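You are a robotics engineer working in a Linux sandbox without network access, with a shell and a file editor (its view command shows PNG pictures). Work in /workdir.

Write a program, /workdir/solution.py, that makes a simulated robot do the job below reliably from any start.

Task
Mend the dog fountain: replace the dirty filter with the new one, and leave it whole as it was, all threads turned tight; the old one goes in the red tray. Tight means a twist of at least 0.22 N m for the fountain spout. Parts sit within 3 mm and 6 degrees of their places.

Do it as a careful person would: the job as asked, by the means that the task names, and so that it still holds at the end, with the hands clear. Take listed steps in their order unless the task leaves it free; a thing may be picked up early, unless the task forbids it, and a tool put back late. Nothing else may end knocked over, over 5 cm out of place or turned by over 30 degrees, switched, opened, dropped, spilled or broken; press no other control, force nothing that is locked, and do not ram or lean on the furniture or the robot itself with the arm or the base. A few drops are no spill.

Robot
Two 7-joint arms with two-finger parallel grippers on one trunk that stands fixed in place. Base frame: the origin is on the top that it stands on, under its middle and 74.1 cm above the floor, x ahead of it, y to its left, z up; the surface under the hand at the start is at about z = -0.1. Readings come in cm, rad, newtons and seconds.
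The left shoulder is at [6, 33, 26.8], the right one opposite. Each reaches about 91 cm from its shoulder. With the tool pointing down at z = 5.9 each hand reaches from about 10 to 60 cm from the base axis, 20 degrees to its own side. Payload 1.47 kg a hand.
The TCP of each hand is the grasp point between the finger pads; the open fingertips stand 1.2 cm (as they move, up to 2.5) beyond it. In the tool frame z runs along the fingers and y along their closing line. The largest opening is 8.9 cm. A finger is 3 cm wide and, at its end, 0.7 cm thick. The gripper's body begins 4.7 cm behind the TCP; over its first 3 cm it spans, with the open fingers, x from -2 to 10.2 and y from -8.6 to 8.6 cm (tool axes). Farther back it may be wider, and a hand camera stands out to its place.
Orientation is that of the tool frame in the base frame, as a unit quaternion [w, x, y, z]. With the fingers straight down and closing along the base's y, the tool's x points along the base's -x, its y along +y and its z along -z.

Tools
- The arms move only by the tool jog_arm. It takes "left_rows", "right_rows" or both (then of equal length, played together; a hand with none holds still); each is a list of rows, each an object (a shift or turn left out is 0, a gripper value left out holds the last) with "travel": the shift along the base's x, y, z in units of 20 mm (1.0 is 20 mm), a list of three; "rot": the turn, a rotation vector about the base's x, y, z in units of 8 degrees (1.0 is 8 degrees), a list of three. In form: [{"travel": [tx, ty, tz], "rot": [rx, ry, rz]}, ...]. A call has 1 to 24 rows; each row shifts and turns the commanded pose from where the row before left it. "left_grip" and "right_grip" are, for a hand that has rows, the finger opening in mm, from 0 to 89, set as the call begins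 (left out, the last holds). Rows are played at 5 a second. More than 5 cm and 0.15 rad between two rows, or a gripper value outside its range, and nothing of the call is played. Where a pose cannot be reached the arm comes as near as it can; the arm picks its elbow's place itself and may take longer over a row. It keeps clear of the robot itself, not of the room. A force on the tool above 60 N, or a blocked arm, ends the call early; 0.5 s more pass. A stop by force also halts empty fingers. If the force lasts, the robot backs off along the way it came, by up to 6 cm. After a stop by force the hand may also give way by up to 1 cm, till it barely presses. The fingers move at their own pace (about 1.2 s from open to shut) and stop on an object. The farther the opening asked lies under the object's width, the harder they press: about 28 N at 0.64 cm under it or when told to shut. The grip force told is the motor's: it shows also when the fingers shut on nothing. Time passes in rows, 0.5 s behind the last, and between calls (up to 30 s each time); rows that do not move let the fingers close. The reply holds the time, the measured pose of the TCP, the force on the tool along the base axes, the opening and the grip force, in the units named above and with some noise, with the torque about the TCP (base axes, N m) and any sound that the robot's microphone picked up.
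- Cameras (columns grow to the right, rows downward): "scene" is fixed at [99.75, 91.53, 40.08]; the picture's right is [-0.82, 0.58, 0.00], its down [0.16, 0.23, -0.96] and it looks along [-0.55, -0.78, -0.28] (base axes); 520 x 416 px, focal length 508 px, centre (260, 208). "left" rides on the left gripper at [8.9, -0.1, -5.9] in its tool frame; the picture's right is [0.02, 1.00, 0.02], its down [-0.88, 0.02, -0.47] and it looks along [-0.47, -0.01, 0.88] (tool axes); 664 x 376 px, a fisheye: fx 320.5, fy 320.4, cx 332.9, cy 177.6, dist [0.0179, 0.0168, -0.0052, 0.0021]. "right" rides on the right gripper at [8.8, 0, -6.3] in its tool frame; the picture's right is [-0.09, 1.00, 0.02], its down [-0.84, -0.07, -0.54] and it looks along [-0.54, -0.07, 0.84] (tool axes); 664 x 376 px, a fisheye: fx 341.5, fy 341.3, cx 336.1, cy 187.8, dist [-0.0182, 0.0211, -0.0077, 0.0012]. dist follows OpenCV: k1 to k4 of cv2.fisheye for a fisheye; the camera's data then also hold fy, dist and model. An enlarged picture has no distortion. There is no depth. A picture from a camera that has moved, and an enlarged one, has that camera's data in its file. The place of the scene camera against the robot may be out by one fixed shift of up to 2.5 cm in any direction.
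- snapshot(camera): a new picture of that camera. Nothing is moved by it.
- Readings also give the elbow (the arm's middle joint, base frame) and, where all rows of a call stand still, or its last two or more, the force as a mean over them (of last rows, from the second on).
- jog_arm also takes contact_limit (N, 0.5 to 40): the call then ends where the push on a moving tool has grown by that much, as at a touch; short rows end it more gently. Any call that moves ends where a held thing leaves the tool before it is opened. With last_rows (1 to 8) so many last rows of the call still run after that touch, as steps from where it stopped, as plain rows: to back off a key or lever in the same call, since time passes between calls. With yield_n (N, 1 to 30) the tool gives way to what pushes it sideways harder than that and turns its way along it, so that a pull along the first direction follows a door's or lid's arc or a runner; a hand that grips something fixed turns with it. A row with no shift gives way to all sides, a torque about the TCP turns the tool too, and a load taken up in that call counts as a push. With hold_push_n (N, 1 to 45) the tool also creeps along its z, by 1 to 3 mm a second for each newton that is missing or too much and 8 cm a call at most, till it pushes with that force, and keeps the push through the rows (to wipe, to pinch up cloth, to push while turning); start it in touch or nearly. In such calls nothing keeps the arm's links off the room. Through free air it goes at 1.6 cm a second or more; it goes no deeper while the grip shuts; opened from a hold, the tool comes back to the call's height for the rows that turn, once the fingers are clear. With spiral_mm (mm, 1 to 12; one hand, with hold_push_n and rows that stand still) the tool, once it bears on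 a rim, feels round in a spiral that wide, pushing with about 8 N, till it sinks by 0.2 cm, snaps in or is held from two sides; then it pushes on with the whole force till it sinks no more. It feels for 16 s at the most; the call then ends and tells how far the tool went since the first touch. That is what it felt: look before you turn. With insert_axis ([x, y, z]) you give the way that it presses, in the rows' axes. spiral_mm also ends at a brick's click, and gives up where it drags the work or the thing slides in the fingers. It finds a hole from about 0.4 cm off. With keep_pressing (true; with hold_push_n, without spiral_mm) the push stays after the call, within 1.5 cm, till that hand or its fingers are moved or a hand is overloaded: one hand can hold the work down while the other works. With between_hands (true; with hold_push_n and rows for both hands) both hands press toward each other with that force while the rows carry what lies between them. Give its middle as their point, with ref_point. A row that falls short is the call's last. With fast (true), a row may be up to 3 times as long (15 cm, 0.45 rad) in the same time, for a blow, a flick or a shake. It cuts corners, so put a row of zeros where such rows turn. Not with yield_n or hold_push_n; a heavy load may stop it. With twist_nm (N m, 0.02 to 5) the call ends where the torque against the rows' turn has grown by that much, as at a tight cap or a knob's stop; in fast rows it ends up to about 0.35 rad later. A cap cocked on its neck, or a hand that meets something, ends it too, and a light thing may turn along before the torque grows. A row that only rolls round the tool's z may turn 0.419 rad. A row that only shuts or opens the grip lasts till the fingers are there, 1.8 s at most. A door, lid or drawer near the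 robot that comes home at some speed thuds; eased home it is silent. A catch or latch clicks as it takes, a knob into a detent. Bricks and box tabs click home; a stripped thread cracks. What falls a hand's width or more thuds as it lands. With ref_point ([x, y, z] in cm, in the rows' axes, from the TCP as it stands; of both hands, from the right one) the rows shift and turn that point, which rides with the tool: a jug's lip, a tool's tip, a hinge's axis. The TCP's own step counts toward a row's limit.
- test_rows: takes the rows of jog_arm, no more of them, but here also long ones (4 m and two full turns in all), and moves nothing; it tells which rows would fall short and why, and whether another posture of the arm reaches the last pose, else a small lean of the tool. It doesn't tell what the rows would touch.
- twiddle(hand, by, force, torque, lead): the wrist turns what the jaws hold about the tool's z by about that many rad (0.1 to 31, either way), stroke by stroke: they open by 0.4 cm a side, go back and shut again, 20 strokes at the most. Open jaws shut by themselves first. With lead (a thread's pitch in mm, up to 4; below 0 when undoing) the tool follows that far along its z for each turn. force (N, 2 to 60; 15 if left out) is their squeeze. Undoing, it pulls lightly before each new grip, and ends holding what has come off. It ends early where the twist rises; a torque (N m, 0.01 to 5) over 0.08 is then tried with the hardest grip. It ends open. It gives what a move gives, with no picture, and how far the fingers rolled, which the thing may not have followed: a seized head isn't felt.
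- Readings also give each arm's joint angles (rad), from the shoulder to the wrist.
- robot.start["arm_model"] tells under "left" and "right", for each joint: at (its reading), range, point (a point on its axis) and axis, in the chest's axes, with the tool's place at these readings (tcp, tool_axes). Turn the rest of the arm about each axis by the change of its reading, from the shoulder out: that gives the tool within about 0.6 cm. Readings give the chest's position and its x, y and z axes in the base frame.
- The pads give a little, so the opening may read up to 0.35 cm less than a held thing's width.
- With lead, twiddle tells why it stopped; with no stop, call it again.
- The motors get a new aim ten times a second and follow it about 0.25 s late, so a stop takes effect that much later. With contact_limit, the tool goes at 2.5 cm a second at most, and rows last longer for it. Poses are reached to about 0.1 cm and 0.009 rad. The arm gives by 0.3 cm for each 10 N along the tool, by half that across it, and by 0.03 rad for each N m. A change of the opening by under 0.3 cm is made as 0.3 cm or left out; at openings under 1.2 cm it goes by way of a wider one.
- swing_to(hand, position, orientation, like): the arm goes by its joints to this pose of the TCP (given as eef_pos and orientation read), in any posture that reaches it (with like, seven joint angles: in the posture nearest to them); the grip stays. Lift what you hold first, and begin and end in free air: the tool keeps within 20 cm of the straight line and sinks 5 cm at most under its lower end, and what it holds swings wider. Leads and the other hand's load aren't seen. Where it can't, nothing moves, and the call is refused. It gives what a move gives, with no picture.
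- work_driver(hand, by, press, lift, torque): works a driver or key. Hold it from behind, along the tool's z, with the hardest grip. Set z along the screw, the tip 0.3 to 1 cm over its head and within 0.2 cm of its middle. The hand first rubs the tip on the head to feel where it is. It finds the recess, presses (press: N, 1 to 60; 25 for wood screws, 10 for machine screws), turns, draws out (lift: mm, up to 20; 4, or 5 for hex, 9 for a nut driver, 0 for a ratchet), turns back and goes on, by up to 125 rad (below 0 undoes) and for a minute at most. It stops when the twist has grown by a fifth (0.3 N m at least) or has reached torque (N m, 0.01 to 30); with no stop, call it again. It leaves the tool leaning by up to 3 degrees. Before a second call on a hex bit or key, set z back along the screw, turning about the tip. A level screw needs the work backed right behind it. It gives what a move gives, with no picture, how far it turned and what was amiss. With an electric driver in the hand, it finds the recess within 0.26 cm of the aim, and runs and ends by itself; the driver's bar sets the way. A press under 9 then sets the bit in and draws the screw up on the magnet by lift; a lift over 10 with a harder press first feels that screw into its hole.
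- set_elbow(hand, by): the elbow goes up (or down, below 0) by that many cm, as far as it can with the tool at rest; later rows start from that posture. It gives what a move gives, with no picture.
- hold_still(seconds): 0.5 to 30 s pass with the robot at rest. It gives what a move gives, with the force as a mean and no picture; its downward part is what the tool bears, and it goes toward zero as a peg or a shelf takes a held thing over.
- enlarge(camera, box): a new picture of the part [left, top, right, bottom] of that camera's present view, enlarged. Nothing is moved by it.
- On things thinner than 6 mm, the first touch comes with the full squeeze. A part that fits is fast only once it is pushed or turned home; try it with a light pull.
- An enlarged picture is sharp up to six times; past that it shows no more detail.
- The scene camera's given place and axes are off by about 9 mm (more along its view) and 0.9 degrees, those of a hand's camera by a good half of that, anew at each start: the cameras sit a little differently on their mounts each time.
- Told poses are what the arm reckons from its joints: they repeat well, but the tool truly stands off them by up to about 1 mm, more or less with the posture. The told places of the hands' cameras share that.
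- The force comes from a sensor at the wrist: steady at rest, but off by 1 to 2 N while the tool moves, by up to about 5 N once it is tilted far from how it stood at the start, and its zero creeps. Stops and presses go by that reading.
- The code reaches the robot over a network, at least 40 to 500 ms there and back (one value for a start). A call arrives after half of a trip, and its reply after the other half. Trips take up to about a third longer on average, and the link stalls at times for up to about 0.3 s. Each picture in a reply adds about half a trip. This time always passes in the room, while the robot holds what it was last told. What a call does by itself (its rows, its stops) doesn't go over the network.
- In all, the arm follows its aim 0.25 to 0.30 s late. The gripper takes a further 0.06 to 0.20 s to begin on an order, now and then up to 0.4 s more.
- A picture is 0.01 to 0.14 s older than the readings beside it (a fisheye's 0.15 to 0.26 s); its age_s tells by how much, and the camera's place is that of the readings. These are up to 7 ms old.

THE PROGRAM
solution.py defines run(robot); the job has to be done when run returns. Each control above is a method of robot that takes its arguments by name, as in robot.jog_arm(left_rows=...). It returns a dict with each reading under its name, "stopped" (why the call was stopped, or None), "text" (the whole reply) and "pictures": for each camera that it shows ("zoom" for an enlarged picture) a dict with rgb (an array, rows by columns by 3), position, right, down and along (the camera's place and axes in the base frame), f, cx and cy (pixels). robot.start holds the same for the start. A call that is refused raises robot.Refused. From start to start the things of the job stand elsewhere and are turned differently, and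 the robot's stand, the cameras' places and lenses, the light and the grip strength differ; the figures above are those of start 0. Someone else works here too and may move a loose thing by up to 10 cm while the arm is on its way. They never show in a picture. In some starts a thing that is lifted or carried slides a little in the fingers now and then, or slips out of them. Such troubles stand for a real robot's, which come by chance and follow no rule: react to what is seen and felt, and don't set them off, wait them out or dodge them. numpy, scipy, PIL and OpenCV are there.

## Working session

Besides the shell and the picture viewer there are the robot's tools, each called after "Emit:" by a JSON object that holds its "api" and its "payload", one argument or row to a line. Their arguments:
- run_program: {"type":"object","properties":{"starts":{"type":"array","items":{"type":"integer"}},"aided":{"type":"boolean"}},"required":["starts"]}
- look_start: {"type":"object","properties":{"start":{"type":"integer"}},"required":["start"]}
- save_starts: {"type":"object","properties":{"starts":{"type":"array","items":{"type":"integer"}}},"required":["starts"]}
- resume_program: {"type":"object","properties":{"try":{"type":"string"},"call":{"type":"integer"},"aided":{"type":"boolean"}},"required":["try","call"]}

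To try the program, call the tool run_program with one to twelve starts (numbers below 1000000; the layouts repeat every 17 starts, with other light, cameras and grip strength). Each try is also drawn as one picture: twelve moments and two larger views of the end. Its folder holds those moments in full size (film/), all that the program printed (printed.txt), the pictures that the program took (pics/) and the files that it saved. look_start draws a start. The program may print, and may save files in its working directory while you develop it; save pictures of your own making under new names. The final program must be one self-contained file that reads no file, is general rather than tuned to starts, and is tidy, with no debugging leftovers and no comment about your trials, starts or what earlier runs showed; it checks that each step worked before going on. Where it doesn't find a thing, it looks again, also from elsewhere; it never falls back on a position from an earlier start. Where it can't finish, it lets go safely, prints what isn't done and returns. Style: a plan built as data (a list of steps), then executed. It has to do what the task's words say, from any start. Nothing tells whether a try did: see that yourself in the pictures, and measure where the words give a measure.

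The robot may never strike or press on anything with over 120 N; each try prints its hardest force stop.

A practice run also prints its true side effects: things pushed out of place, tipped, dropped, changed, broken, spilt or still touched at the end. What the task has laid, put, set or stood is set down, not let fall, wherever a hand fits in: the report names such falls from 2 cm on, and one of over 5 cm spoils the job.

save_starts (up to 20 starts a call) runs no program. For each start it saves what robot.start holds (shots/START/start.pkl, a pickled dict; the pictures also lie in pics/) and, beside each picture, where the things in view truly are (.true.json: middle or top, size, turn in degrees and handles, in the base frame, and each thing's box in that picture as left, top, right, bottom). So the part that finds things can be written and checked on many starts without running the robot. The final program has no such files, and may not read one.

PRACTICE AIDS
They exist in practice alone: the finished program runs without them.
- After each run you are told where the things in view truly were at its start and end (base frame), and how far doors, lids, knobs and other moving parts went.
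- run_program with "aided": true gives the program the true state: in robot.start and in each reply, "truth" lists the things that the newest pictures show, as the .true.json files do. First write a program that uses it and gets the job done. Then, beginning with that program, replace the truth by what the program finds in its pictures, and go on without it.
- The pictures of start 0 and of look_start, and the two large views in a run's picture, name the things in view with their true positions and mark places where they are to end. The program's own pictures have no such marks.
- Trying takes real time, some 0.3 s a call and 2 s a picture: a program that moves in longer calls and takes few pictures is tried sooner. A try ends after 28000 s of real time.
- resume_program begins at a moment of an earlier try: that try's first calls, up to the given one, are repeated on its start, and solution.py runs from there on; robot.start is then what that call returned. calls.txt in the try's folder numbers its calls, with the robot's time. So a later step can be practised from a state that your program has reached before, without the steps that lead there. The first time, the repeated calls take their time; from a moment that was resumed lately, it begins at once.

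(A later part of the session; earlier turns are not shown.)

```bash
cd /workdir && sed -n 1,340p src/c_job.py
```

```text
# --------------------------------------------------------------------- job

# Poses from which the table is searched: distance and bearing from the left shoulder, height, tilt.
LOOKOUTS = [(42, -0.25, 38, 0.2), (68, -0.25, 34, 0.55), (32, -0.8, 36, 0.0), (52, 0.1, 38, 0.3)]
# Poses round the spout that gauge the camera: outward, leftward, upward, yaw and tilt in degrees.
GAUGE_POSES = [(-5, 0, 16, 0, 20), (0, 0, 7, -60, 0), (0, 0, 8, 30, 0), (0, 0, 6, 120, 0),
               (0, 0, 2.2, 0, 0), (-3, 0, 4.5, 0, 40), (-3, 6, 13, 0, 5)]
STANDBY = np.array([32.0, -17.0, 43.0])  # of the right hand
STROKE = 120 * DEG
LEAD = 1.9  # how far beyond the TCP a tilted hand takes a part
THREAD = 0.7  # how far over its seat the spout stands when it is just undone


def rim_tool(yaw):
    """Axes of the right tool when its fingers straddle the bowl's rim."""
    return tool(yaw, 15 * DEG, -90 * DEG)


@dataclass
class Grip:
    """How a part sits in the left hand."""
    part: Part
    top: np.ndarray  # in tool axes
    tilt: float      # of the tool, when the part stands upright


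class Job:
    """What is known about the work, and the steps that change it."""

    def __init__(self, robot):
        self.left, self.right = Arm(robot, "left"), Arm(robot, "right")
        self.parts, self.scale = PARTS, 1.0
        self.foot = ZERO                # the fountain's axis, on the table
        self.pile = None                # height of the uppermost part's top over the table
        self.on_stem = {"dirty filter", "cage", "dish", "spout"}
        self.paired = False             # whether the cage clings to the dish
        self.grid = self.bare = None    # a map of the table, and where it is bare
        self.red_tray = None
        self.tops = {}                  # where the top of each loose part was last known to be
        self.berths = {}                # free places on the table, set aside for parts
        self.pushes_back = []           # sweeps that bring a drawn tray back to its place
        self.at_work = None             # the part last handled
        self.grip = None
        self.steadied = False           # whether the right hand is at the bowl

    # ---- moving about

    def on_axis(self, height):
        return self.foot + height * UP

    def overhead(self, point):
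        """A point, raised if need be till the hand and its load would clear the fountain."""
        clear = 26 if self.grip and self.grip.part.name == "dish" else 22
        return at_height(point, max(point[2], self.foot[2] + clear * self.scale))

    def travel(self, pos, rot, **options):
        """Bring the left tool to a pose by a way that leads over the fountain."""
        arm = self.left
        if level_distance(pos, arm.pos) > 3:
            start, end = self.overhead(arm.pos), self.overhead(pos)
            way = [(start, arm.rot), (end, rot)]
            if abs(bearing(end) - bearing(start)) > 30 * DEG:
                span = level_distance(np.array([start, end]), SHOULDER["left"]).mean()
                bend = SHOULDER["left"] + span * heading((bearing(start) + bearing(end)) / 2)
                way.insert(1, (at_height(bend, max(start[2], end[2])), rot))
            for point, axes in way:
                if min(np.linalg.norm(point - arm.pos), np.linalg.norm(point - pos)) > 0.5:
                    arm.move(within_reach(point, axes), axes)
        arm.move(pos, rot, **options)

    def look_at(self, point, distance, rot=None, high=0.0):
        """A view of a point from that far off, in which it lies the angle high above the middle."""
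        arm = self.left
        for tilt in np.arange(0, 70, 5) * DEG:
            axes = tool(bearing(point), tilt) if rot is None else rot
            camera = arm.camera(ZERO, axes)
            pos = point - distance * camera.axes @ (0, -np.sin(high), np.cos(high)) - camera.eye
            if overreach(pos, axes) == 0:
                break
        self.travel(within_reach(self.overhead(pos), axes), axes)
        if abs(arm.joints[2]) > 0.4 or arm.joints[5] < 0:  # the elbow has wandered or the wrist has flipped
            arm.swing(arm.pos, arm.rot, arm.joints[6])
        return arm.look()

    def lookouts(self, first=None):
        """Views of a place, if one is given, and then of the whole work area, taken one by one."""
        if first is not None:
            yield self.look_at(first, 32)
            yield self.look_at(first, 36, tool(bearing(first) - 50 * DEG, 25 * DEG))
        for span, angle, height, tilt in LOOKOUTS:
            self.travel(at_height(SHOULDER["left"] + span * heading(angle), height), tool(angle, tilt))
            yield self.left.look()

    def raise_hands(self):
        span, angle, height, tilt = LOOKOUTS[0]
        self.right.move(at_height(self.right.pos, STANDBY[2]))
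        self.right.swing(STANDBY, rim_tool(bearing(STANDBY, "right")), 90 * DEG)
        self.left.move(within_reach(at_height(self.left.pos, height), self.left.rot))
        self.left.swing(at_height(SHOULDER["left"] + span * heading(angle), height), tool(angle, tilt))

    # ---- finding things

    def find_fountain(self):
        """Find the yellow spout that has the bowl's rim round it, and measure both."""
        spout = PARTS["spout"]
        for view in self.lookouts():
            for top in find_tops(view, spout, spout.seat):
                rim = fit_circle(view, at_height(top, RIM_HEIGHT), RIM_RADIUS, 1.6, give=0.14, wall=RIM_WIDTH)
                if rim.support > 0.45:
                    return self.measure_bowl(*self.gauge_camera(top))
        raise Failed("the fountain is nowhere to be seen")

    def gauge_camera(self, top):
        """Sight the spout from all round to learn the camera's true mount; return its top and wide views."""
        arm, outward = self.left, bearing(top)
        sightings, wide = [], []
        for out, aside, up, yaw, tilt in GAUGE_POSES:
            pos = top + out * heading(outward) + aside * heading(outward + 90 * DEG) + up * UP
            arm.move(pos, tool(outward + yaw * DEG, tilt * DEG))
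            view = arm.zoom(top, 3.5)
            hole = find_hole(view, PARTS["spout"], top)
            if hole is None:
                raise Failed("the spout is no longer where it was seen")
            sightings.append((view, hole.centre))
            if len(sightings) > 1:
                top, miss = intersect([(view.eye, point) for view, point in sightings])
                if miss > 2:
                    raise Failed("the spout has moved")
            if up > 7:
                wide.append(arm.look())

        def misses(unknown):
            gaps = []
            for told, point in sightings:
                true, ray = View(told.picture, unknown[:6]), (point - told.eye) @ told.axes
                gaps.append(np.cross((unknown[6:] - true.eye) @ true.axes, ray / np.linalg.norm(ray)))
            return np.r_[np.ravel(gaps), 0.05 * unknown[:3], 2.5 * unknown[3:6]]

        fit = least_squares(misses, np.r_[arm.correction, top])
        if np.abs(fit.fun[:-6]).max() > 0.08:
            raise Failed("the sightings of the spout disagree")
        arm.correction = fit.x[:6]
        return fit.x[6:], [View(view.picture, arm.correction) for view in wide]

    def measure_bowl(self, top, views):
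        """Take the fountain's size and the table's height from views of the rim round the spout."""
        guess = top - (PARTS["spout"].seat - RIM_HEIGHT) * UP
        rims = [(view.eye, fit_circle(view, guess, RIM_RADIUS, 1.2, wall=RIM_WIDTH)) for view in views]
        centre, miss = intersect([(eye, rim.centre) for eye, rim in rims] + [(top, guess)])
        if miss > 0.2:
            raise Failed("the sightings of the bowl disagree")
        radii = [rim.radius * (eye[2] - centre[2]) / (eye[2] - guess[2]) for eye, rim in rims]
        self.scale = np.median(radii) / RIM_RADIUS
        self.parts = {name: part.scaled(self.scale) for name, part in PARTS.items()}
        self.foot = centre - RIM_HEIGHT * self.scale * UP
        self.pile = top[2] - self.foot[2]

    def sight_bowl(self, view):
        """Update the fountain's place from a view of its rim; tell whether the rim was seen."""
        radius, wall = RIM_RADIUS * self.scale, RIM_WIDTH * self.scale
        known = self.on_axis(RIM_HEIGHT * self.scale)
        step = 0.3
        grid = level_grid(known, 30, step)
        blue = view.colours(grid) @ BLUE
        contrast = np.nan_to_num(ring_mean(blue, (radius - 2) / step, radius / step)
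                                 - ring_mean(blue, radius / step, (radius + 2) / step))
        for guess in (known, best_point(grid, contrast)):
            rim = fit_circle(view, guess, radius, 1.0, give=0.0005, wall=wall)
            if rim.support > 0.3:
                self.foot = at_height(rim.centre, self.foot[2])
                return True
        return False

    def stem_tool(self):
        """Axes of the left tool over the stem; a tilted hand comes from the side, to keep its wrist bent."""
        tilt = self.grip.tilt if self.grip else 0.0
        return tool(bearing(self.foot) - 2 * max(tilt, 0), tilt)

    def find_bowl(self):
        """Look at the bowl from above till it is seen where it was expected."""
        for distance in (29, 29, 40, 29, 45, 29):
            expected = self.foot
            rim = self.on_axis(RIM_HEIGHT * self.scale)
            view = self.look_at(rim, distance * self.scale, self.stem_tool(), 8 * DEG)
            if self.sight_bowl(view) and level_distance(self.foot, expected) < 1:
                return
        raise Failed("the bowl's rim can't be made out")

    def find_red_tray(self):
        """Look at the red tray, past what the hand holds, till it is seen where it was expected."""
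        for _ in range(4):
            expected, way = self.red_tray, self.foot - self.red_tray
            view = self.look_at(expected, 40, tool(np.arctan2(way[1], way[0]), -20 * DEG), 15 * DEG)
            self.red_tray = self.search_red_tray(chain([view], self.lookouts()))
            if level_distance(self.red_tray, expected) < 2:
                return
        raise Failed("the red tray can't be made out")

    def search_red_tray(self, views):
        for view in views:
            middle = find_tray(view, self.foot[2] + 2.5)
            if middle is not None:
                return middle
        raise Failed("the red tray is nowhere to be seen")

    def find_part(self, part):
        """The top of a loose part, looked for where it was last and then all over the table."""
        known = self.tops.get(part.name)
        z = self.foot[2] + part.height if known is None else known[2]
        for view in self.lookouts(known):
            for near in find_tops(view, part, z):
                found = find_top(self.left.zoom(near, 3.2), part, near)
                if found and found[0][2] > self.foot[2] + part.height - 2:
                    self.tops[part.name] = view.slide(found[0], z) if abs(found[0][2] - z) < 2 else found[0]
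                    return self.tops[part.name]
        raise Failed(f"the {part.name} is nowhere to be seen")

    def sight_top(self, part, near):
        """The place and the lean of a part's top that should be near a point."""
        found = find_top(self.left.zoom(near, 3.2), part, near)
        if not found or np.linalg.norm(found[0] - near) > 3:
            raise Failed(f"the {part.name} is no longer where it was")
        return found

    # ---- room on the table

    def survey(self):
        """Map the bare table, find the red tray and the new filter, and set places aside for parts."""
        views = list(self.lookouts())
        radius, new = RIM_RADIUS * self.scale, self.parts["new filter"]
        self.grid = level_grid(self.foot, 50, MAP_STEP)
        self.bare = bare_ground(views[:3], self.grid, self.foot, radius + 3, radius + 10)
        self.red_tray = self.search_red_tray(views)
        for top in find_tops(views[1], new, self.foot[2] + TRAY_FLOOR + new.height)[:1]:
            self.tops[new.name] = top
        for name in ("dish", "spout", "cage"):
            self.choose_berth(self.parts[name])

    def room(self, part):
        """For each point of the table's map, how far off the nearest edge or thing but that part is."""
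        room = ndimage.distance_transform_edt(np.pad(self.bare, 1))[1:-1, 1:-1] * MAP_STEP
        room = np.minimum(room, level_distance(self.grid, self.foot) - RIM_RADIUS * self.scale)
        for name, place in {**self.berths, **self.tops}.items():
            if name != part.name:
                room = np.minimum(room, level_distance(self.grid, place) - self.parts[name].span)
        return room

    def choose_berth(self, part):
        """Set a roomy place aside for a part, near the fountain and out of the right hand's way."""
        span, way = level_distance(self.grid, SHOULDER["left"]), level_distance(self.grid, self.foot)
        pinch = self.foot - RIM_RADIUS * self.scale * heading(bearing(self.foot, "right"))
        room = np.minimum(self.room(part), level_distance(self.grid, pinch) - 4)
        unfit = (span < 22.5) | (span > 66) | (way > 36)
        score = np.minimum(room, max(part.span + 4, 9)) - 0.05 * way - 100 * unfit
        self.berths[part.name] = best_point(self.grid, score)

    def hand_at(self, part, place, tilt):
        """Axes of the left tool at a part's place; a nearly upright hand is rolled to where it has most room."""
        if not -10 * DEG < tilt < 3 * DEG or (self.grip and abs(self.grip.tilt) > 3 * DEG):
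            return tool(bearing(place), tilt)
        room, finger = self.room(part), part.radius + 1.5
        outline = np.array([(9, 0, 0), (3, 7, 0), (3, -7, 0), (0, finger, 0), (0, -finger, 0)])

        def merit(roll):
            spots = place + outline @ tool(bearing(place), tilt, roll).T
            spare = [room.flat[level_distance(self.grid, spot).argmin()] for spot in spots]
            return np.minimum(spare, (4, 0, 0, 2, 2)).sum() - abs(roll)

        return tool(bearing(place), tilt, max(np.arange(-135, 136, 15) * DEG, key=merit))

    # ---- the right hand

    def steady_bowl(self):
        """Pinch the bowl's rim with the right hand, so that the fountain can't turn or lift."""
        arm = self.right

        def approach(back, **options):
            yaw = bearing(self.foot, "right")
            wall = self.on_axis(RIM_HEIGHT * self.scale) - (RIM_RADIUS - 0.3) * self.scale * heading(yaw)
            arm.move(wall - back * rim_tool(yaw)[:, 2], rim_tool(yaw), **options)

        self.find_bowl()
        self.steadied = True
        approach(30, opening=2.5)
        approach(12)
        self.find_bowl()
        approach(5)
        approach(0.6, step=0.5, contact_limit=5)
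        arm.close_on(0.9, 0.5)
        self.find_bowl()

    def free_bowl(self):
        arm = self.right
        if self.steadied:
            arm.open(2.5)
            arm.move(arm.pos - (STANDBY[2] - 5 - arm.pos[2]) * arm.rot[:, 2])
            arm.swing(STANDBY, rim_tool(bearing(STANDBY, "right")), 90 * DEG)
            self.steadied = False

    # ---- taking parts

    def take(self, part):
        """Get a part into the left hand from wherever it is."""
        if self.grip and self.grip.part != part:
            self.put_down()
        self.at_work = part
        if self.grip:
            return
        if part.name not in self.on_stem:
            self.pick_up(part)
            return
        top = self.unscrew(part) if part.name == "spout" else self.lift_off(part)
        self.grip = Grip(part, top, 0.0)
        self.on_stem.remove(part.name)
        self.free_bowl()

    def reach_round(self, part, height, rot):
        """Bring the open fingers down round a part on the stem, as far as the stem's tip lets them."""
        arm = self.left
        self.travel(self.on_axis(max(height, STEM_HEIGHT * self.scale) + 3.5), rot, opening=2 * part.radius + 1.4)
        arm.head_for(self.on_axis(height + part.above), rot, step=0.5, contact_limit=4)
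        if arm.pos[2] > self.foot[2] + height + 1.4:
            raise Failed(f"the fingers don't get round the {part.name}")
        arm.move(at_height(self.foot, arm.pos[2] + 0.1), rot)

    def unscrew(self, spout):
        """Undo the spout till a light pull lifts it; return its top in tool axes."""
        arm = self.left
        self.steady_bowl()
        start = tool(bearing(self.foot, "right") - STROKE / 2)
        self.reach_round(spout, self.pile, start)
        rise = PITCH * STROKE / (2 * np.pi)
        for _ in range(24):
            unloaded = arm.force[2]
            arm.close_on(2 * spout.radius)
            arm.jog(rise * UP, STROKE * UP, arc=0.21)
            self.pile = min(self.pile + rise, spout.seat + THREAD)
            arm.jog(0.25 * UP, rest=2)
```

```bash
cd /workdir && sed -n 340,670p src/c_job.py
```

```text
            arm.jog(0.25 * UP, rest=2)
            if unloaded - arm.force[2] < 2.5 and not arm.touch(3.5 * UP, 6):
                return spout.above * UP
            arm.open(2 * spout.radius + 1.2)
            arm.move(self.on_axis(self.pile + spout.above), start, arc=0.3)
        raise Failed("the spout does not come off its thread")

    def lift_off(self, part):
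        """Draw a part up off the stem, with the bowl held if it sits tight; return its top in tool axes."""
        arm, cage = self.left, self.parts["cage"]
        way = STEM_HEIGHT * self.scale + 1 - (cage.seat - cage.height)
        snug = part.name == "dirty filter"
        if not snug:
            self.find_bowl()
            self.reach_round(part, part.seat, tool(bearing(self.foot)))
            start = arm.pos
            arm.close_on(2 * part.radius)
            if not arm.touch(way * UP, 6, step=0.5):
                return (self.on_axis(part.seat) - start) @ arm.rot
            arm.land(start[2], part.push)
            self.let_go()
        self.steady_bowl()
        self.reach_round(part, part.seat, tool(bearing(self.foot, "right")))
        start = arm.pos
        above = start[2] - self.foot[2] - part.seat
        arm.close_on(2 * part.radius)
        stuck = arm.touch(above * UP, 30, step=0.2)
        if not snug:
            self.free_bowl()
        elif above > 0.5:  # the stem's tip allowed only a shallow grip: take a deeper one
            arm.open(2 * part.radius + 1)
            arm.move(start)
            arm.close_on(2 * part.radius)
            above = part.above
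        if stuck or arm.touch(way * UP, 25 if snug else 6, step=0.5):
            raise Failed(f"the {part.name} sticks on the stem")
        return above * UP

    def grip_pose(self, part, top):
        """The pose of the left tool for taking a standing part."""
        point = top + part.above * UP
        tilt = best_tilt(point, LEAD)
        return reaching(point, tilt, LEAD)[0], self.hand_at(part, point, tilt)

    def pick_up(self, part):
        """Take a loose part, sighting it anew on the way down."""
        arm = self.left
        top = self.find_part(part)
        lack = overreach(*reaching(top, TILTS[-1], LEAD - 0.3))
        if lack > 0:
            self.draw_tray(top, lack + 1.3)
            top = self.find_part(part)
        pos, rot = self.grip_pose(part, top)
        self.travel(within_reach(pos + 7 * UP, rot), rot, opening=2 * part.radius + 2.2)
        top, _ = self.sight_top(part, top)
        pos, rot = self.grip_pose(part, top)
        arm.move(pos, rot, exact=True, step=0.5, contact_limit=5)
        if np.linalg.norm(self.sight_top(part, top)[0] - top) > 0.6:
            raise Failed(f"the {part.name} has moved")
        arm.close_on(2 * part.radius)
        self.grip = Grip(part, (top - arm.pos) @ arm.rot, np.arcsin(rot[2, 0]))
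        del self.tops[part.name]
        if part.name == "dish" and top[2] < self.foot[2] + part.height + 2:
            self.paired = False
        arm.move(within_reach(arm.pos + 4 * UP, rot))

    # ---- a tray that stands too far off

    def rake(self, start, end):
        """Sweep the rear corner of the shut fingertips along the ground, to slide a tray by its rim."""
        arm = self.left

        def pose(point):
            yaw = bearing(point)
            axes = tool(yaw, best_tilt(point + 1.5 * heading(yaw) + 2.5 * UP, fingertip(0)))
            return point - axes @ (-1.5, 0, fingertip(0)), axes

        pos, rot = pose(start)
        self.travel(within_reach(pos + 8 * UP, rot), rot, opening=0)
        arm.move(within_reach(pos + 1.5 * UP, rot))
        if not arm.touch(pos - UP - arm.pos, 3, step=0.2):
            raise Failed("the fingers met no ground")
        arm.jog(0.15 * UP)
        pos, rot = pose(end + (arm.pos[2] - pos[2]) * UP)
        arm.head_for(pos, rot, step=0.4, contact_limit=20)
        arm.move(within_reach(arm.pos + 8 * UP, rot))
        arm.open(7)

    def draw_tray(self, top, pull):
        """Draw the tray on which a part stands that far toward the arm."""
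        outward = heading(bearing(top))
        foot = at_height(top, self.foot[2] + TRAY_FLOOR)
        grid = level_grid(foot, 24, MAP_STEP)
        floor = bare_ground([self.look_at(top, 32)], grid, foot, 4, 6)
        along, aside = (grid - foot) @ outward, (grid - foot) @ np.cross(UP, outward)
        fit = ((ndimage.distance_transform_edt(floor) * MAP_STEP > 2.2) & (np.abs(aside) > 6)
               & (level_distance(grid, SHOULDER["left"]) < level_distance(top, SHOULDER["left"]) - pull))
        if not fit.any():
            raise Failed("the tray is out of reach")
        spot = best_point(grid, 100 * fit - np.abs(aside - aside[floor].mean()) - 0.3 * along)
        corners = cv2.boxPoints(cv2.minAreaRect(grid[floor][:, :2].astype(np.float32)))
        edge = spot
        while cv2.pointPolygonTest(corners, edge[:2].tolist(), True) > 0.3:
            edge = edge - 0.1 * outward
        self.rake(spot, edge - pull * outward)
        edge = at_height(edge, self.foot[2])
        self.pushes_back.append((edge - (pull + 5.5) * outward, edge - 3.2 * outward))

    def return_tray(self):
        while self.pushes_back:
            self.rake(*self.pushes_back[-1])
            self.pushes_back.pop()

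    # ---- putting parts down

    def check_grip(self):
        """See how the held part now sits in the fingers; the tool has to stand at the grip's tilt."""
        arm, grip = self.left, self.grip
        expected = arm.pos + arm.rot @ grip.top
        view = arm.zoom(expected, 3.2)
        found = find_top(view, grip.part, expected)
        if found and np.linalg.norm(found[0] - expected) < 1.5:
            top, lean = found
            grip.top = (top - view.eye + arm.camera().eye - arm.pos) @ arm.rot
            grip.tilt = np.arcsin(arm.rot[2, 0]) + lean

    def let_go(self):
        """Open the left fingers and draw them back."""
        arm, self.grip = self.left, None
        arm.open(arm.width + 1.6)
        arm.move(within_reach(arm.pos + 7 * UP, arm.rot))

    def set_down(self, place):
        """Lower the held part onto a place, and let it go once it stands there."""
        arm, grip = self.left, self.grip
        part = grip.part
        props = [self.parts["cage"].height, 0.0] if part.name == "dish" else [0.0]
        top = place + (part.height + props[0]) * UP
        rot = self.hand_at(part, top, best_tilt(top, LEAD, grip.tilt))
        self.travel(within_reach(top + 6 * UP - rot @ grip.top, rot), rot)
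        self.check_grip()
        for prop in props:
            high = arm.land(place[2] + prop + part.height - (rot @ grip.top)[2], 3)
            if high > -0.6:
                break
        if not -0.6 < high < 1.0:
            raise Failed(f"the {part.name} finds no level place to stand")
        self.tops[part.name] = arm.pos + arm.rot @ grip.top
        if part.name == "dish":
            self.paired = prop > 0
        self.let_go()

    def put_down(self):
        """Stand whatever is held on a free place."""
        if self.grip:
            self.choose_berth(self.grip.part)
            self.set_down(self.berths[self.grip.part.name])

    def lay_aside(self, name):
        """Take a part off the fountain and stand it on the table."""
        if name == "cage" and self.paired:
            self.on_stem.discard(name)
            return
        part = self.parts[name]
        self.take(part)
        try:
            self.set_down(self.berths[name])
        except Failed:
            self.bare[level_distance(self.grid, self.berths[name]) < 1] = False
            self.choose_berth(part)
            raise

    def discard(self, name):
        """Take a part off the fountain and stand it in the red tray."""
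        self.take(self.parts[name])
        self.find_red_tray()
        self.set_down(at_height(self.red_tray, self.foot[2] + TRAY_FLOOR))
        self.find_red_tray()
        if level_distance(self.red_tray, self.tops[name]) > 3.5:
            raise Failed(f"the {name} is not in the red tray")

    # ---- building the fountain up

    def put_on_stem(self):
        """Thread the held part onto the stem and lower it till it bears."""
        arm, grip = self.left, self.grip
        part = grip.part
        depth = part.height + (self.parts["cage"].height if part.name == "dish" and self.paired else 0)
        stem = STEM_HEIGHT * self.scale
        self.find_bowl()
        self.travel(self.on_axis(stem + depth + 2) - self.stem_tool() @ grip.top, self.stem_tool())
        self.check_grip()
        offset = self.stem_tool() @ grip.top
        arm.move(self.on_axis(stem + depth + 0.5) - offset, self.stem_tool(), exact=True)
        snug = part.name == "new filter"
        entered = self.foot[2] + stem + (0 if part.name == "cage" else part.height) - 0.8 - offset[2]
        if not arm.push_down(entered - 0.5 * snug, 18 if snug else 7, step=0.15):
            arm.jog(rest=2, hold_push_n=max(part.push, 10), spiral_mm=3, insert_axis=[0, 0, -1])
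            if arm.pos[2] > entered + 0.15:
                raise Failed(f"the {part.name} does not find the stem")
        rest = part.seat + (THREAD if part.name == "spout" else 0)
        high = arm.land(self.foot[2] + rest - offset[2], part.push)
        if not (snug or -0.65 < high < 1.5):
            raise Failed(f"the {part.name} does not come to rest at its height")
        self.on_stem.add(part.name)
        self.let_go()

    def feel_top(self, part):
        """Press down along the stem with the fingertips; return how far over a part's seat they bear."""
        opening = part.radius + 0.5
        seat = part.seat + fingertip(opening)
        self.find_bowl()
        self.travel(self.on_axis(STEM_HEIGHT * self.scale + 9), self.stem_tool(), opening=opening)
        high = self.left.land(self.foot[2] + seat, part.push)
        self.pile = part.seat + high
        self.let_go()
        return high

    def fit(self, name):
        """Put a part on the fountain, and make sure that it sits at its height."""
        if name == "cage" and self.paired:
            return
        part = self.parts[name]
        if name not in self.on_stem:
            self.take(part)
            if name == "dish" and not self.paired and "cage" not in self.on_stem:
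                self.lay_aside(name)
                self.fit("cage")
                self.take(part)
            self.put_on_stem()
        high = self.feel_top(part)
        if not -0.35 < high < 0.35 + (THREAD if name == "spout" else 0):
            raise Failed(f"the {name} sits {high:.1f} cm off its height")

    def tighten(self, name):
        """Screw the spout down till it resists a twist well above what counts as tight."""
        arm, spout = self.left, self.parts[name]
        if name not in self.on_stem:
            self.fit(name)
        self.steady_bowl()
        start = tool(bearing(self.foot, "right") + STROKE / 2)
        self.reach_round(spout, self.pile, start)

        def resists(angle, twist, arc):
            sink = PITCH * angle / (2 * np.pi)
            arm.move(self.on_axis(self.pile + 0.1), start, arc=0.3)
            arm.close_on(2 * spout.radius)
            stopped = arm.jog(-2.5 * sink * UP, -angle * UP, arc=arc, twist_nm=twist)
            arm.open(2 * spout.radius + 1.2)
            self.pile = max(self.pile - sink, spout.seat)
            return "torque" in (stopped or "")

        tight = any(resists(STROKE, 0.28, 0.14) for _ in range(20))
        resists(70 * DEG, 0.42, 0.055)
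        tight = tight and any(resists(40 * DEG, 0.3, 0.03) for _ in range(3))
        arm.move(arm.pos + 4 * UP)
        self.pile = self.sight_top(spout, self.on_axis(spout.seat))[0][2] - self.foot[2]
        if self.pile > spout.seat + 0.35:
            self.free_bowl()
            self.take(spout)
            raise Failed("the spout's thread did not take")
        if not tight:
            raise Failed("the spout is not tight")
        self.free_bowl()

    # ---- mishaps

    def recover(self):
        """Get both hands clear after a mishap, and find out whether the part at work is on the stem."""
        arm, part = self.left, self.at_work
        spot = arm.pos
        if not (self.grip and arm.load_width):
            if self.grip:
                self.tops[part.name] = at_height(spot, self.foot[2] + part.height)
            self.grip = None
            arm.open(max(arm.width + 1.2, 4))
        arm.head_for(within_reach(self.overhead(spot), arm.rot), step=0.5, contact_limit=8)
        self.free_bowl()
        if part and not self.grip and level_distance(spot, self.foot) < 3:
            if self.feel_top(part) > -0.35:
                self.on_stem.add(part.name)
                self.tops.pop(part.name, None)
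            else:
                self.on_stem.discard(part.name)
                self.tops.setdefault(part.name, self.on_axis(part.height))

    def give_up(self):
        """Put down what is held and take the hands away, as far as that can be done."""
        for action in (self.recover, self.put_down, self.raise_hands):
            try:
                action()
            except (Failed, self.left.robot.Refused) as trouble:
                print(f"While letting go: {trouble}")


PLAN = [
    ("raise the hands", Job.raise_hands),
    ("find the fountain", Job.find_fountain),
    ("survey the table", Job.survey),
    ("unscrew the spout", Job.lay_aside, "spout"),
    ("take the dish off", Job.lay_aside, "dish"),
    ("take the cage off", Job.lay_aside, "cage"),
    ("put the dirty filter in the red tray", Job.discard, "dirty filter"),
    ("fit the new filter", Job.fit, "new filter"),
    ("fit the cage", Job.fit, "cage"),
    ("fit the dish", Job.fit, "dish"),
    ("fit the spout", Job.fit, "spout"),
    ("screw the spout tight", Job.tighten, "spout"),
    ("push the parts tray back if it was drawn", Job.return_tray),
    ("take the hands away", Job.raise_hands),
]
ATTEMPTS = 5


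def run(robot):
    job = Job(robot)
    for index, (wording, action, *arguments) in enumerate(PLAN):
        for attempt in range(ATTEMPTS):
            try:
                if attempt:
                    job.recover()
                action(job, *arguments)
                break
            except (Failed, robot.Refused) as trouble:
                print(f"Trying to {wording}: {trouble}")
        else:
            job.give_up()
            print("Not done:", "; ".join(step[0] for step in PLAN[index:]))
            return
    print("Done: the new filter is in, the spout is tight and the old filter is in the red tray.")
```

```bash
cd /workdir && cat src/z_dev.py && cat exp/fit.py && cat exp/e14.py && cat tools/ed.py tools/dv.py tools/mkdrop.py && ls exp runs tools; ls -la /tmp/*.pkl
```

```text
# ======== development wrapper ========
import time as _t, base64 as _64, zlib as _z, builtins as _b, functools as _f, pickle as _p, traceback as _tb
np.set_printoptions(precision=2, suppress=True, linewidth=200)
_LOG = open('log.txt', 'w'); _REC = []; _STATES = []; RESUME = None; _DEPTH = [0]
def _log(*a): _b.print(*a, file=_LOG, flush=True)
def print(*a):
    _log('>>', *a)
    if str(a[0]).startswith(('Not done', 'Trying', 'Done', 'While')): _b.print(*a)
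class _Spy:
    def __init__(s, r): s._r = r; s.start = r.start; s.Refused = r.Refused; s.n = 0; s.T = {}
    def __getattr__(s, name):
        def call(**k):
            t0 = _t.time()
            try: r = getattr(s._r, name)(**k)
            except s.Refused as e:
                _log('REFUSED', name, e); raise
            s.n += 1; r['wall'] = None; k['wall'] = _t.time() - t0
            _REC.append((name, k, {a: ({c: {x: y for x, y in p.items() if x != 'rgb'} for c, p in b.items()} if a == 'pictures' else b) for a, b in r.items()}))
            side = 'right' if 'right_rows' in k or k.get('hand') == 'right' else 'left'
            opt = {a: (round(b, 2) if isinstance(b, float) else b) for a, b in k.items() if not a.endswith('rows') and a not in ('wall', 'position', 'orientation', 'like', 'hand', 'box')}
            if side + '_eef_pos' in r:
                extra = {a: str(b)[:150] for a, b in r.items() if b and not a.startswith(('left', 'right', 'chest', 'stopped in', 'stops so')) and a not in ('text', 'truth', 'pictures', 'time')}
                _log(s.n, r['time'], name[:3], side[0], opt or '', r[side + '_eef_pos'], 'F', r[side + '_wrist_force'], 'Mz', r[side + '_moment'][2], 'w', r[side + '_width'], 'q', np.round(r[side + '_joint angles'], 1), extra or '')
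            else: _log(s.n, name, opt)
            for t in r.get('truth') or []:
                key = (t.get('centre') or t.get('top'), t.get('tilt'), t.get('yaw'), t.get('foot_top_z'))
                old = s.T.get(t['name'])
                if (old is None or np.abs(np.subtract(old[0], key[0])).max() > 0.15 or abs((old[1] or 0) - (key[1] or 0)) > 1 or abs((old[2] or 0) - (key[2] or 0)) > 3) and any(w in t['name'] for w in ('fountain', 'filter', 'dish', 'tray')):
                    s.T[t['name']] = key; _log('      T', t['name'], *key)
            return r
        return call
def _trace(f):
    @_f.wraps(f)
    def g(self, *a, **k):
        if not _DEPTH[0]:
            st = {a: b for a, b in vars(self).items() if a not in ('left', 'right', 'parts', 'grid', 'robot', 'grip', 'at_work')}; st['g'] = self.grip and (self.grip.part.name, self.grip.top, self.grip.tilt); st['w'] = self.at_work and self.at_work.name; st['corr'] = self.left.correction; st['load'] = self.left.load_width
            if getattr(self, 'grid', None) is not None: st['gc'] = self.grid.reshape(-1, 3).mean(0)
            _STATES.append((self.left.robot.n, f.__name__, a, _p.dumps(st)))
        _log('  ' * _DEPTH[0] + '==', f.__name__, *[getattr(x, 'name', x) for x in a if isinstance(x, (str, Part))]); _DEPTH[0] += 1
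        try:
            r = f(self, *a, **k)
            if f.__name__ in ('feel_top', 'sight_top', 'find_part'): _log('>>', f.__name__, *[np.round(x, 2) for x in (r if isinstance(r, tuple) else [r])])
            if f.__name__ == 'check_grip': _log('>> grip', self.grip.top, round(self.grip.tilt / DEG, 1))
            if f.__name__ == 'survey': _log('>> berths', self.berths, self.tops, self.red_tray)
            return r
        finally:
            _DEPTH[0] -= 1
            if f.__name__ in ('measure_bowl', 'find_bowl'): _log('   foot', self.foot, 'scale %.3f' % self.scale, 'corr', list(np.round(self.left.correction, 5).tolist()) if f.__name__ == 'measure_bowl' else '')
    return g
for _n, _v in list(vars(Job).items()):
    if callable(_v) and not _n.startswith('_') and _n not in ('on_axis', 'overhead', 'stem_tool', 'hand_at', 'choose_berth', 'travel', 'straighten', 'top_of_held', 'lookouts', 'sight_bowl', 'look_at', 'depth_of', 'room', 'free_roll', 'grip_pose', 'clearance'): setattr(Job, _n, _trace(_v))
PLAN = [tuple(getattr(Job, x.__name__) if callable(x) else x for x in s) for s in PLAN]
_run = run
def run(robot):
    spy = _Spy(robot)
    if RESUME:
        skip, blob = RESUME; del PLAN[:skip]; st = _p.loads(_z.decompress(_64.b64decode(blob)))
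        spy.start = dict(spy.hold_still(seconds=0.5)); pic = spy.snapshot(camera='left')['pictures']['left']; spy.start['pictures'] = {'left': pic, 'right': pic}
        init = Job.__init__
        def again(self, robot):
            init(self, robot); self.left.correction = st.pop('corr'); self.left.load_width = st.pop('load')
            if 'gc' in st: self.grid = level_grid(st.pop('gc'), 50, 0.4)
            vars(self).update(st); self.parts = {n: q.scaled(self.scale) for n, q in PARTS.items()}
            self.grip = st['g'] and Grip(self.parts[st['g'][0]], *st['g'][1:]); self.at_work = st['w'] and self.parts[st['w']]
        Job.__init__ = again
    try: _run(spy)
    except Exception: _log(_tb.format_exc()); _b.print(_tb.format_exc()[-400:])
    finally: _p.dump(_REC, open('rec.pkl', 'wb')); _p.dump([(n, f, [str(x) for x in a], b) for n, f, a, b in _STATES], open('states.pkl', 'wb'))
PROFILES = {
 "spout": ((0.3, 0), (1.4, 0.32), (1.6, 0.84), (1.59, 2.9), (0.55, 2.9)),
 "dish": ((0.575, 0), (1.4, 0), (1.4, 2.28)),
 "cage": ((0.575, 0), (2.88, 0.05), (2.9, 4.12), (2.6, 4.2)),
 "dirty filter": ((0.575, 0), (2.42, 0.05), (2.45, 3.5), (0.575, 3.6)),
 "new filter": ((0.575, 0), (2.42, 0.05), (2.45, 3.5), (0.575, 3.6)),
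}
def unit(vectors):
    return vectors / (np.linalg.norm(vectors, axis=-1, keepdims=True) + 1e-12)

@dataclass
class Sighting:
    top: np.ndarray
    axis: np.ndarray
    support: float = 0.0

def outline(view, profile, top, axis):
    """Points on those edges of a part that a view shows, and the ways across the edges in the picture."""
    side = unit(np.cross(axis, view.eye - top))
    angles = np.linspace(0, 2 * np.pi, 40, endpoint=False)[:, None]
    spokes = np.cos(angles) * side + np.sin(angles) * np.cross(side, axis)
    radius, depth = profile.T[..., None, None]
    rings = top + radius * spokes - depth * axis
    faces = np.diff(depth, axis=0) * spokes + np.diff(radius, axis=0) * axis
    facing = np.pad(np.sum(faces * (view.eye - rings[1:]), axis=-1) > 0, ((1, 1), (0, 0)))
    shown = facing[1:] | facing[:-1]
    points, ways = rings[shown], np.broadcast_to(np.cross(axis, spokes), rings.shape)[shown]
    pixels = view.project(points)
    inside = np.all((pixels > 0) & (pixels < view.picture["rgb"].shape[1::-1]), axis=-1)
    along = unit(view.project(points + 0.01 * ways) - pixels)
    return points[inside], along[inside] @ [[0, 1], [-1, 0]]

class Edges:
    def __init__(self, view, blur):
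        image = cv2.GaussianBlur(np.sqrt(view.picture["rgb"].astype(np.float32) + 10), (0, 0), blur)
        x, y = (cv2.Sobel(image, -1, *order, scale=blur / 8) for order in ((1, 0), (0, 1)))
        self.tensor = np.stack([(x * x - y * y).sum(axis=2), 2 * (x * y).sum(axis=2)], axis=-1)
    def strength(self, pixels, across):
        t = cv2.remap(self.tensor, (pixels - 0.5).astype(np.float32), None, cv2.INTER_LINEAR)
        x, y = across.T
        net = t[..., 0] * (x * x - y * y) + t[..., 1] * 2 * x * y
        return np.sqrt(np.maximum(3 * net - 2 * np.linalg.norm(t, axis=-1), 0))

def fit_part(view, profile, near, axes, slack=1.5, dbg=False, prior=1.0):
    sight = near - view.eye
    distance, height, radius = np.linalg.norm(sight), profile[-1, 1], profile[2, 0]
    pixel = distance / view.picture["f"]
    step = 0.15
    edges = Edges(view, 0.6 * step / pixel)
    ticks = np.arange(-slack, slack + 0.01, step)
    frame = np.array([*view.axes.T[:2], sight / radius])
    shifts = np.stack(np.meshgrid(ticks, ticks, np.arange(-3, 4) * radius / distance * 0.5), -1).reshape(-1, 3) @ frame
    best = (-1,)
    for axis in axes:
        top = near + (axis - axes[0]) * height / 2
        points, across = outline(view, profile, top, axis)
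        score = np.tanh(edges.strength(view.project(points + shifts[:, None]), across) / 0.4).mean(axis=1)
        if score.max() > best[0]:
            best = score.max(), top + shifts[score.argmax()], axis
    _, top, axis = best
    axis0 = axis
    blur = max(1.5, view.picture["f"] / 1500)
    edges = Edges(view, blur)
    for band in (0.2, 0.12, 0.07):
        points, across = outline(view, profile, top, axis)
        offsets = np.linspace(-band, band, 31) / pixel
        pixels = view.project(points)
        strength = edges.strength(pixels + offsets[:, None, None] * across, across)
        seen = strength.max(axis=0) > 0.1
        found = pixels + offsets[strength.argmax(axis=0), None] * across
        def misses(x):
            moved = top + x[:3] + Rotation.from_rotvec(x[3:]).apply(points - top)
            return np.r_[np.sum((view.project(moved) - found) * across, axis=1) * pixel * seen, 0.3 * prior * x[3:]]
        fit = least_squares(misses, np.zeros(6), loss="cauchy", f_scale=band / 3)
        top, axis = top + fit.x[:3], Rotation.from_rotvec(fit.x[3:]).apply(axis)
    return Sighting(top, axis, np.mean(seen & (np.abs(fit.fun[:-3]) < 0.04))), best[0]

TN={'spout':'fountain spout','dish':'drinking dish','cage':'filter cage'}
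def _truth(job):
    T={}
    for c in _REC:
        for t in c[2].get('truth') or []: T[t['name']]=t
    return T
def drop(job,name):
    arm=job.left; part=job.parts[name]; rng=np.random.default_rng(int(abs(job.foot[0])*1000)+len(name))
    if name=='cage':
        arm.robot.snapshot(camera='scene')
        if level_distance(np.array(_truth(job)['filter cage']['centre']),job.foot)>1: return
    job.take(part)
    goal={'dirty filter':job.red_tray,'new filter':job.foot}.get(name,job.berths.get(name))
    rot=tool(bearing(goal),job.grip.tilt)
    arm.move(within_reach(job.overhead(arm.pos),arm.rot))
    way=at_height(goal,arm.pos[2])-arm.pos; f=rng.uniform(0.3,0.9) if name!='new filter' else rng.uniform(0.1,0.6)
    arm.move(within_reach(arm.pos+f*way,arm.rot))
    arm.load_width=None; job.grip=None
    _log('>> DROP',name,arm.pos)
    arm.jog(way/np.linalg.norm(way)*6,step=2,opening=arm.width+0.6,rest=10)
    arm.robot.snapshot(camera='scene')
def pictures(job):
    for v in job.lookouts(): pass
    job.left.robot.snapshot(camera='scene')
    for name in PARTS:
        t=_truth(job).get(TN.get(name,name))
        c=np.array(t['centre']); _b.print(name,c,t['tilt'],'d',round(level_distance(c,job.foot),1))
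        if c[2]<-3: continue
        try:
            _log('>> SHOT',name)
            job.look_at(c,28); job.left.zoom(c,job.parts[name].span+1.5)
        except (Failed,job.left.robot.Refused) as e: _log('>>',e)
PLAN[3:]=[('drop',drop,n) for n in PARTS]+[('pics',pictures)]
def _run(robot):
    job=Job(robot)
    for w,a,*r in PLAN:
        try: a(job,*r)
        except (Failed,robot.Refused) as e:
            print('Trying',w,r,e); job.at_work=None; job.grip=None; job.recover()
def sub(f,a,b):
    s=open(f).read(); assert s.count(a)==1,(f,a,s.count(a)); open(f,'w').write(s.replace(a,b))
def between(f,a,b,new):
    s=open(f).read(); assert s.count(a)==1,(f,a,s.count(a)); i=s.index(a); j=s.index(b,i+1); open(f,'w').write(s[:i]+new+s[j:])
A,B,C,Z=['/workdir/src/%s.py'%n for n in ('a_base','b_arm','c_job','z_dev')]
import sys,pickle,json,re,glob; sys.path[:0]=['/workdir/tools']
from PIL import Image
from mont import mont
exec(''.join(open(f'/workdir/src/{n}.py').read() for n in ('a_base','b_arm','c_job')))
np.set_printoptions(precision=2,suppress=True,linewidth=200)
class Run:
    def __init__(s,name):
        s.d=f'/workdir/runs/{name}' if not name.startswith('/') else name; s.log=open(s.d+'/log.txt').read(); s.R=pickle.load(open(s.d+'/rec.pkl','rb'))
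        m=re.findall(r'foot \[(.*?)\] scale (\S+) corr (\[.*\])',s.log)
        if m: s.foot=np.array(m[-1][0].split(),float); s.scale=float(m[-1][1]); s.corr=np.array(eval(m[-1][2]))
        else: s.corr=np.zeros(6)
        s.files=sorted([f for f in glob.glob(s.d+'/pics/*.png') if '/000_' not in f],key=lambda f:int(f.split('/')[-1].split('_')[0])); s.shots=[i+1 for i,c in enumerate(s.R) if c[2].get('pictures')]; s.files=s.files[-len(s.shots):]
    def file(s,n): return s.files[s.shots.index(n)]
    def view(s,n):
        p=dict(list(s.R[n-1][2]['pictures'].values())[0]); p['rgb']=np.array(Image.open(s.file(n)).convert('RGB')); return View(p,s.corr)
    def truth(s,n):
        T={}
        for c in s.R[:n]:
            for t in c[2].get('truth') or []: T[t['name']]=t
        return T
    def pose(s,n):
        r=[c[2] for c in s.R[:n] if 'left_eef_pos' in c[2]][-1]
        return np.array(r['left_eef_pos']),Rotation.from_quat(np.roll(r['left_orientation'],-1)).as_matrix()
exec(open('/workdir/tools/dv.py').read())
TN={'spout':'fountain spout','dish':'drinking dish','cage':'filter cage'}
D=[]
for d in sorted(glob.glob('/workdir/runs/028*')):
    R=Run(d); L=R.log.split('\n')
    def pk(n):
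        v=R.view(n); return dict(n=n,pic={k:x for k,x in v.picture.items() if k!='rgb'},file=R.file(n),corr=R.corr)
    first=None
    for i,l in enumerate(L):
        if '>> SHOT' in l:
            name=l.split('SHOT ')[1]; j=i+1
            while j<len(L) and 'enlarge' not in L[j] and 'SHOT' not in L[j]: j+=1
            if j==len(L) or 'SHOT' in L[j]: continue
            n=int(L[j].split()[0]); first=first or n
            T=R.truth(n)[TN.get(name,name)]
            if T['centre'][2]>15: continue
            looks=[k for k in R.shots if k<first-1 and R.R[k-1][1]['camera']=='left'][-4:]
            D.append(dict(run=d[-3:],part=name,scale=R.scale,foot=R.foot,T=T,zoom=pk(n),wide=pk(n-1),looks=[pk(k) for k in looks]))
pickle.dump(D,open('/tmp/drop.pkl','wb')); print(len(D),D[0]['T'])
mont([x['zoom']['file'] for x in D if x['part']!='dish' and (x['T']['tilt']>5 or x['part']=='dirty filter')],'/tmp/a.png',8,165)
exp:
e1.py
e10.py
e11.py
e12.py
e13.py
e14.py
e2.py
e3.py
e4.py
e5.py
e6.py
e7.py
e8.py
e9.py
fit.py
lib.py

runs:
002_start0
004_start0
005_start0
006_start0
007_start0
008_start0
009_start0
010_start0
011_start0
012_start0
012_start6
013_start8
014_start2
014_start5
014_start6
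015_start1
015_start11
015_start12
015_start13
015_start14
015_start17
015_start3
015_start4
015_start6
015_start7
015_start8
015_start9
016_start0
016_start1
017_start0
017_start1
017_start2
017_start3
018_start0
018_start1
019_start1
019_start12
019_start13
019_start14
019_start3
019_start4
019_start7
019_start8
020_start3
021_start35
021_start36
021_start38
021_start39
021_start40
021_start41
021_start42
021_start43
021_start44
021_start46
021_start47
021_start48
022_start43
023_start46
024_start46
025_start35
025_start42
025_start46
025_start47
026_start104
026_start105
026_start106
026_start107
026_start108
026_start109
026_start110
026_start111
026_start112
026_start113
026_start114
026_start115
027_start116
027_start117
027_start118
027_start119
027_start120
027_start121
027_start122
027_start125
027_start126
027_start128
027_start130
027_start132
028_start0
028_start1
028_start11
028_start16
028_start2
028_start4
028_start5
028_start6
028_start7
028_start9

tools:
around.sh
dv.py
ed.py
kin.py
lg.sh
mkdrop.py
mkset.py
mkzoom.py
mont.py
-rw-r--r-- 1 agent agent  24872347 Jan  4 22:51 /tmp/cal0.pkl
-rw-r--r-- 1 agent agent  24871745 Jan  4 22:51 /tmp/cal6.pkl
-rw-r--r-- 1 agent agent      1370 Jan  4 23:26 /tmp/cals.pkl
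-rw-r--r-- 1 agent agent     98217 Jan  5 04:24 /tmp/drop.pkl
-rw-r--r-- 1 agent agent    103631 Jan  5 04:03 /tmp/o.pkl
-rw-r--r-- 1 agent agent 147666958 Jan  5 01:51 /tmp/set.pkl
-rw-r--r-- 1 agent agent    242469 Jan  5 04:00 /tmp/zoom.pkl
```

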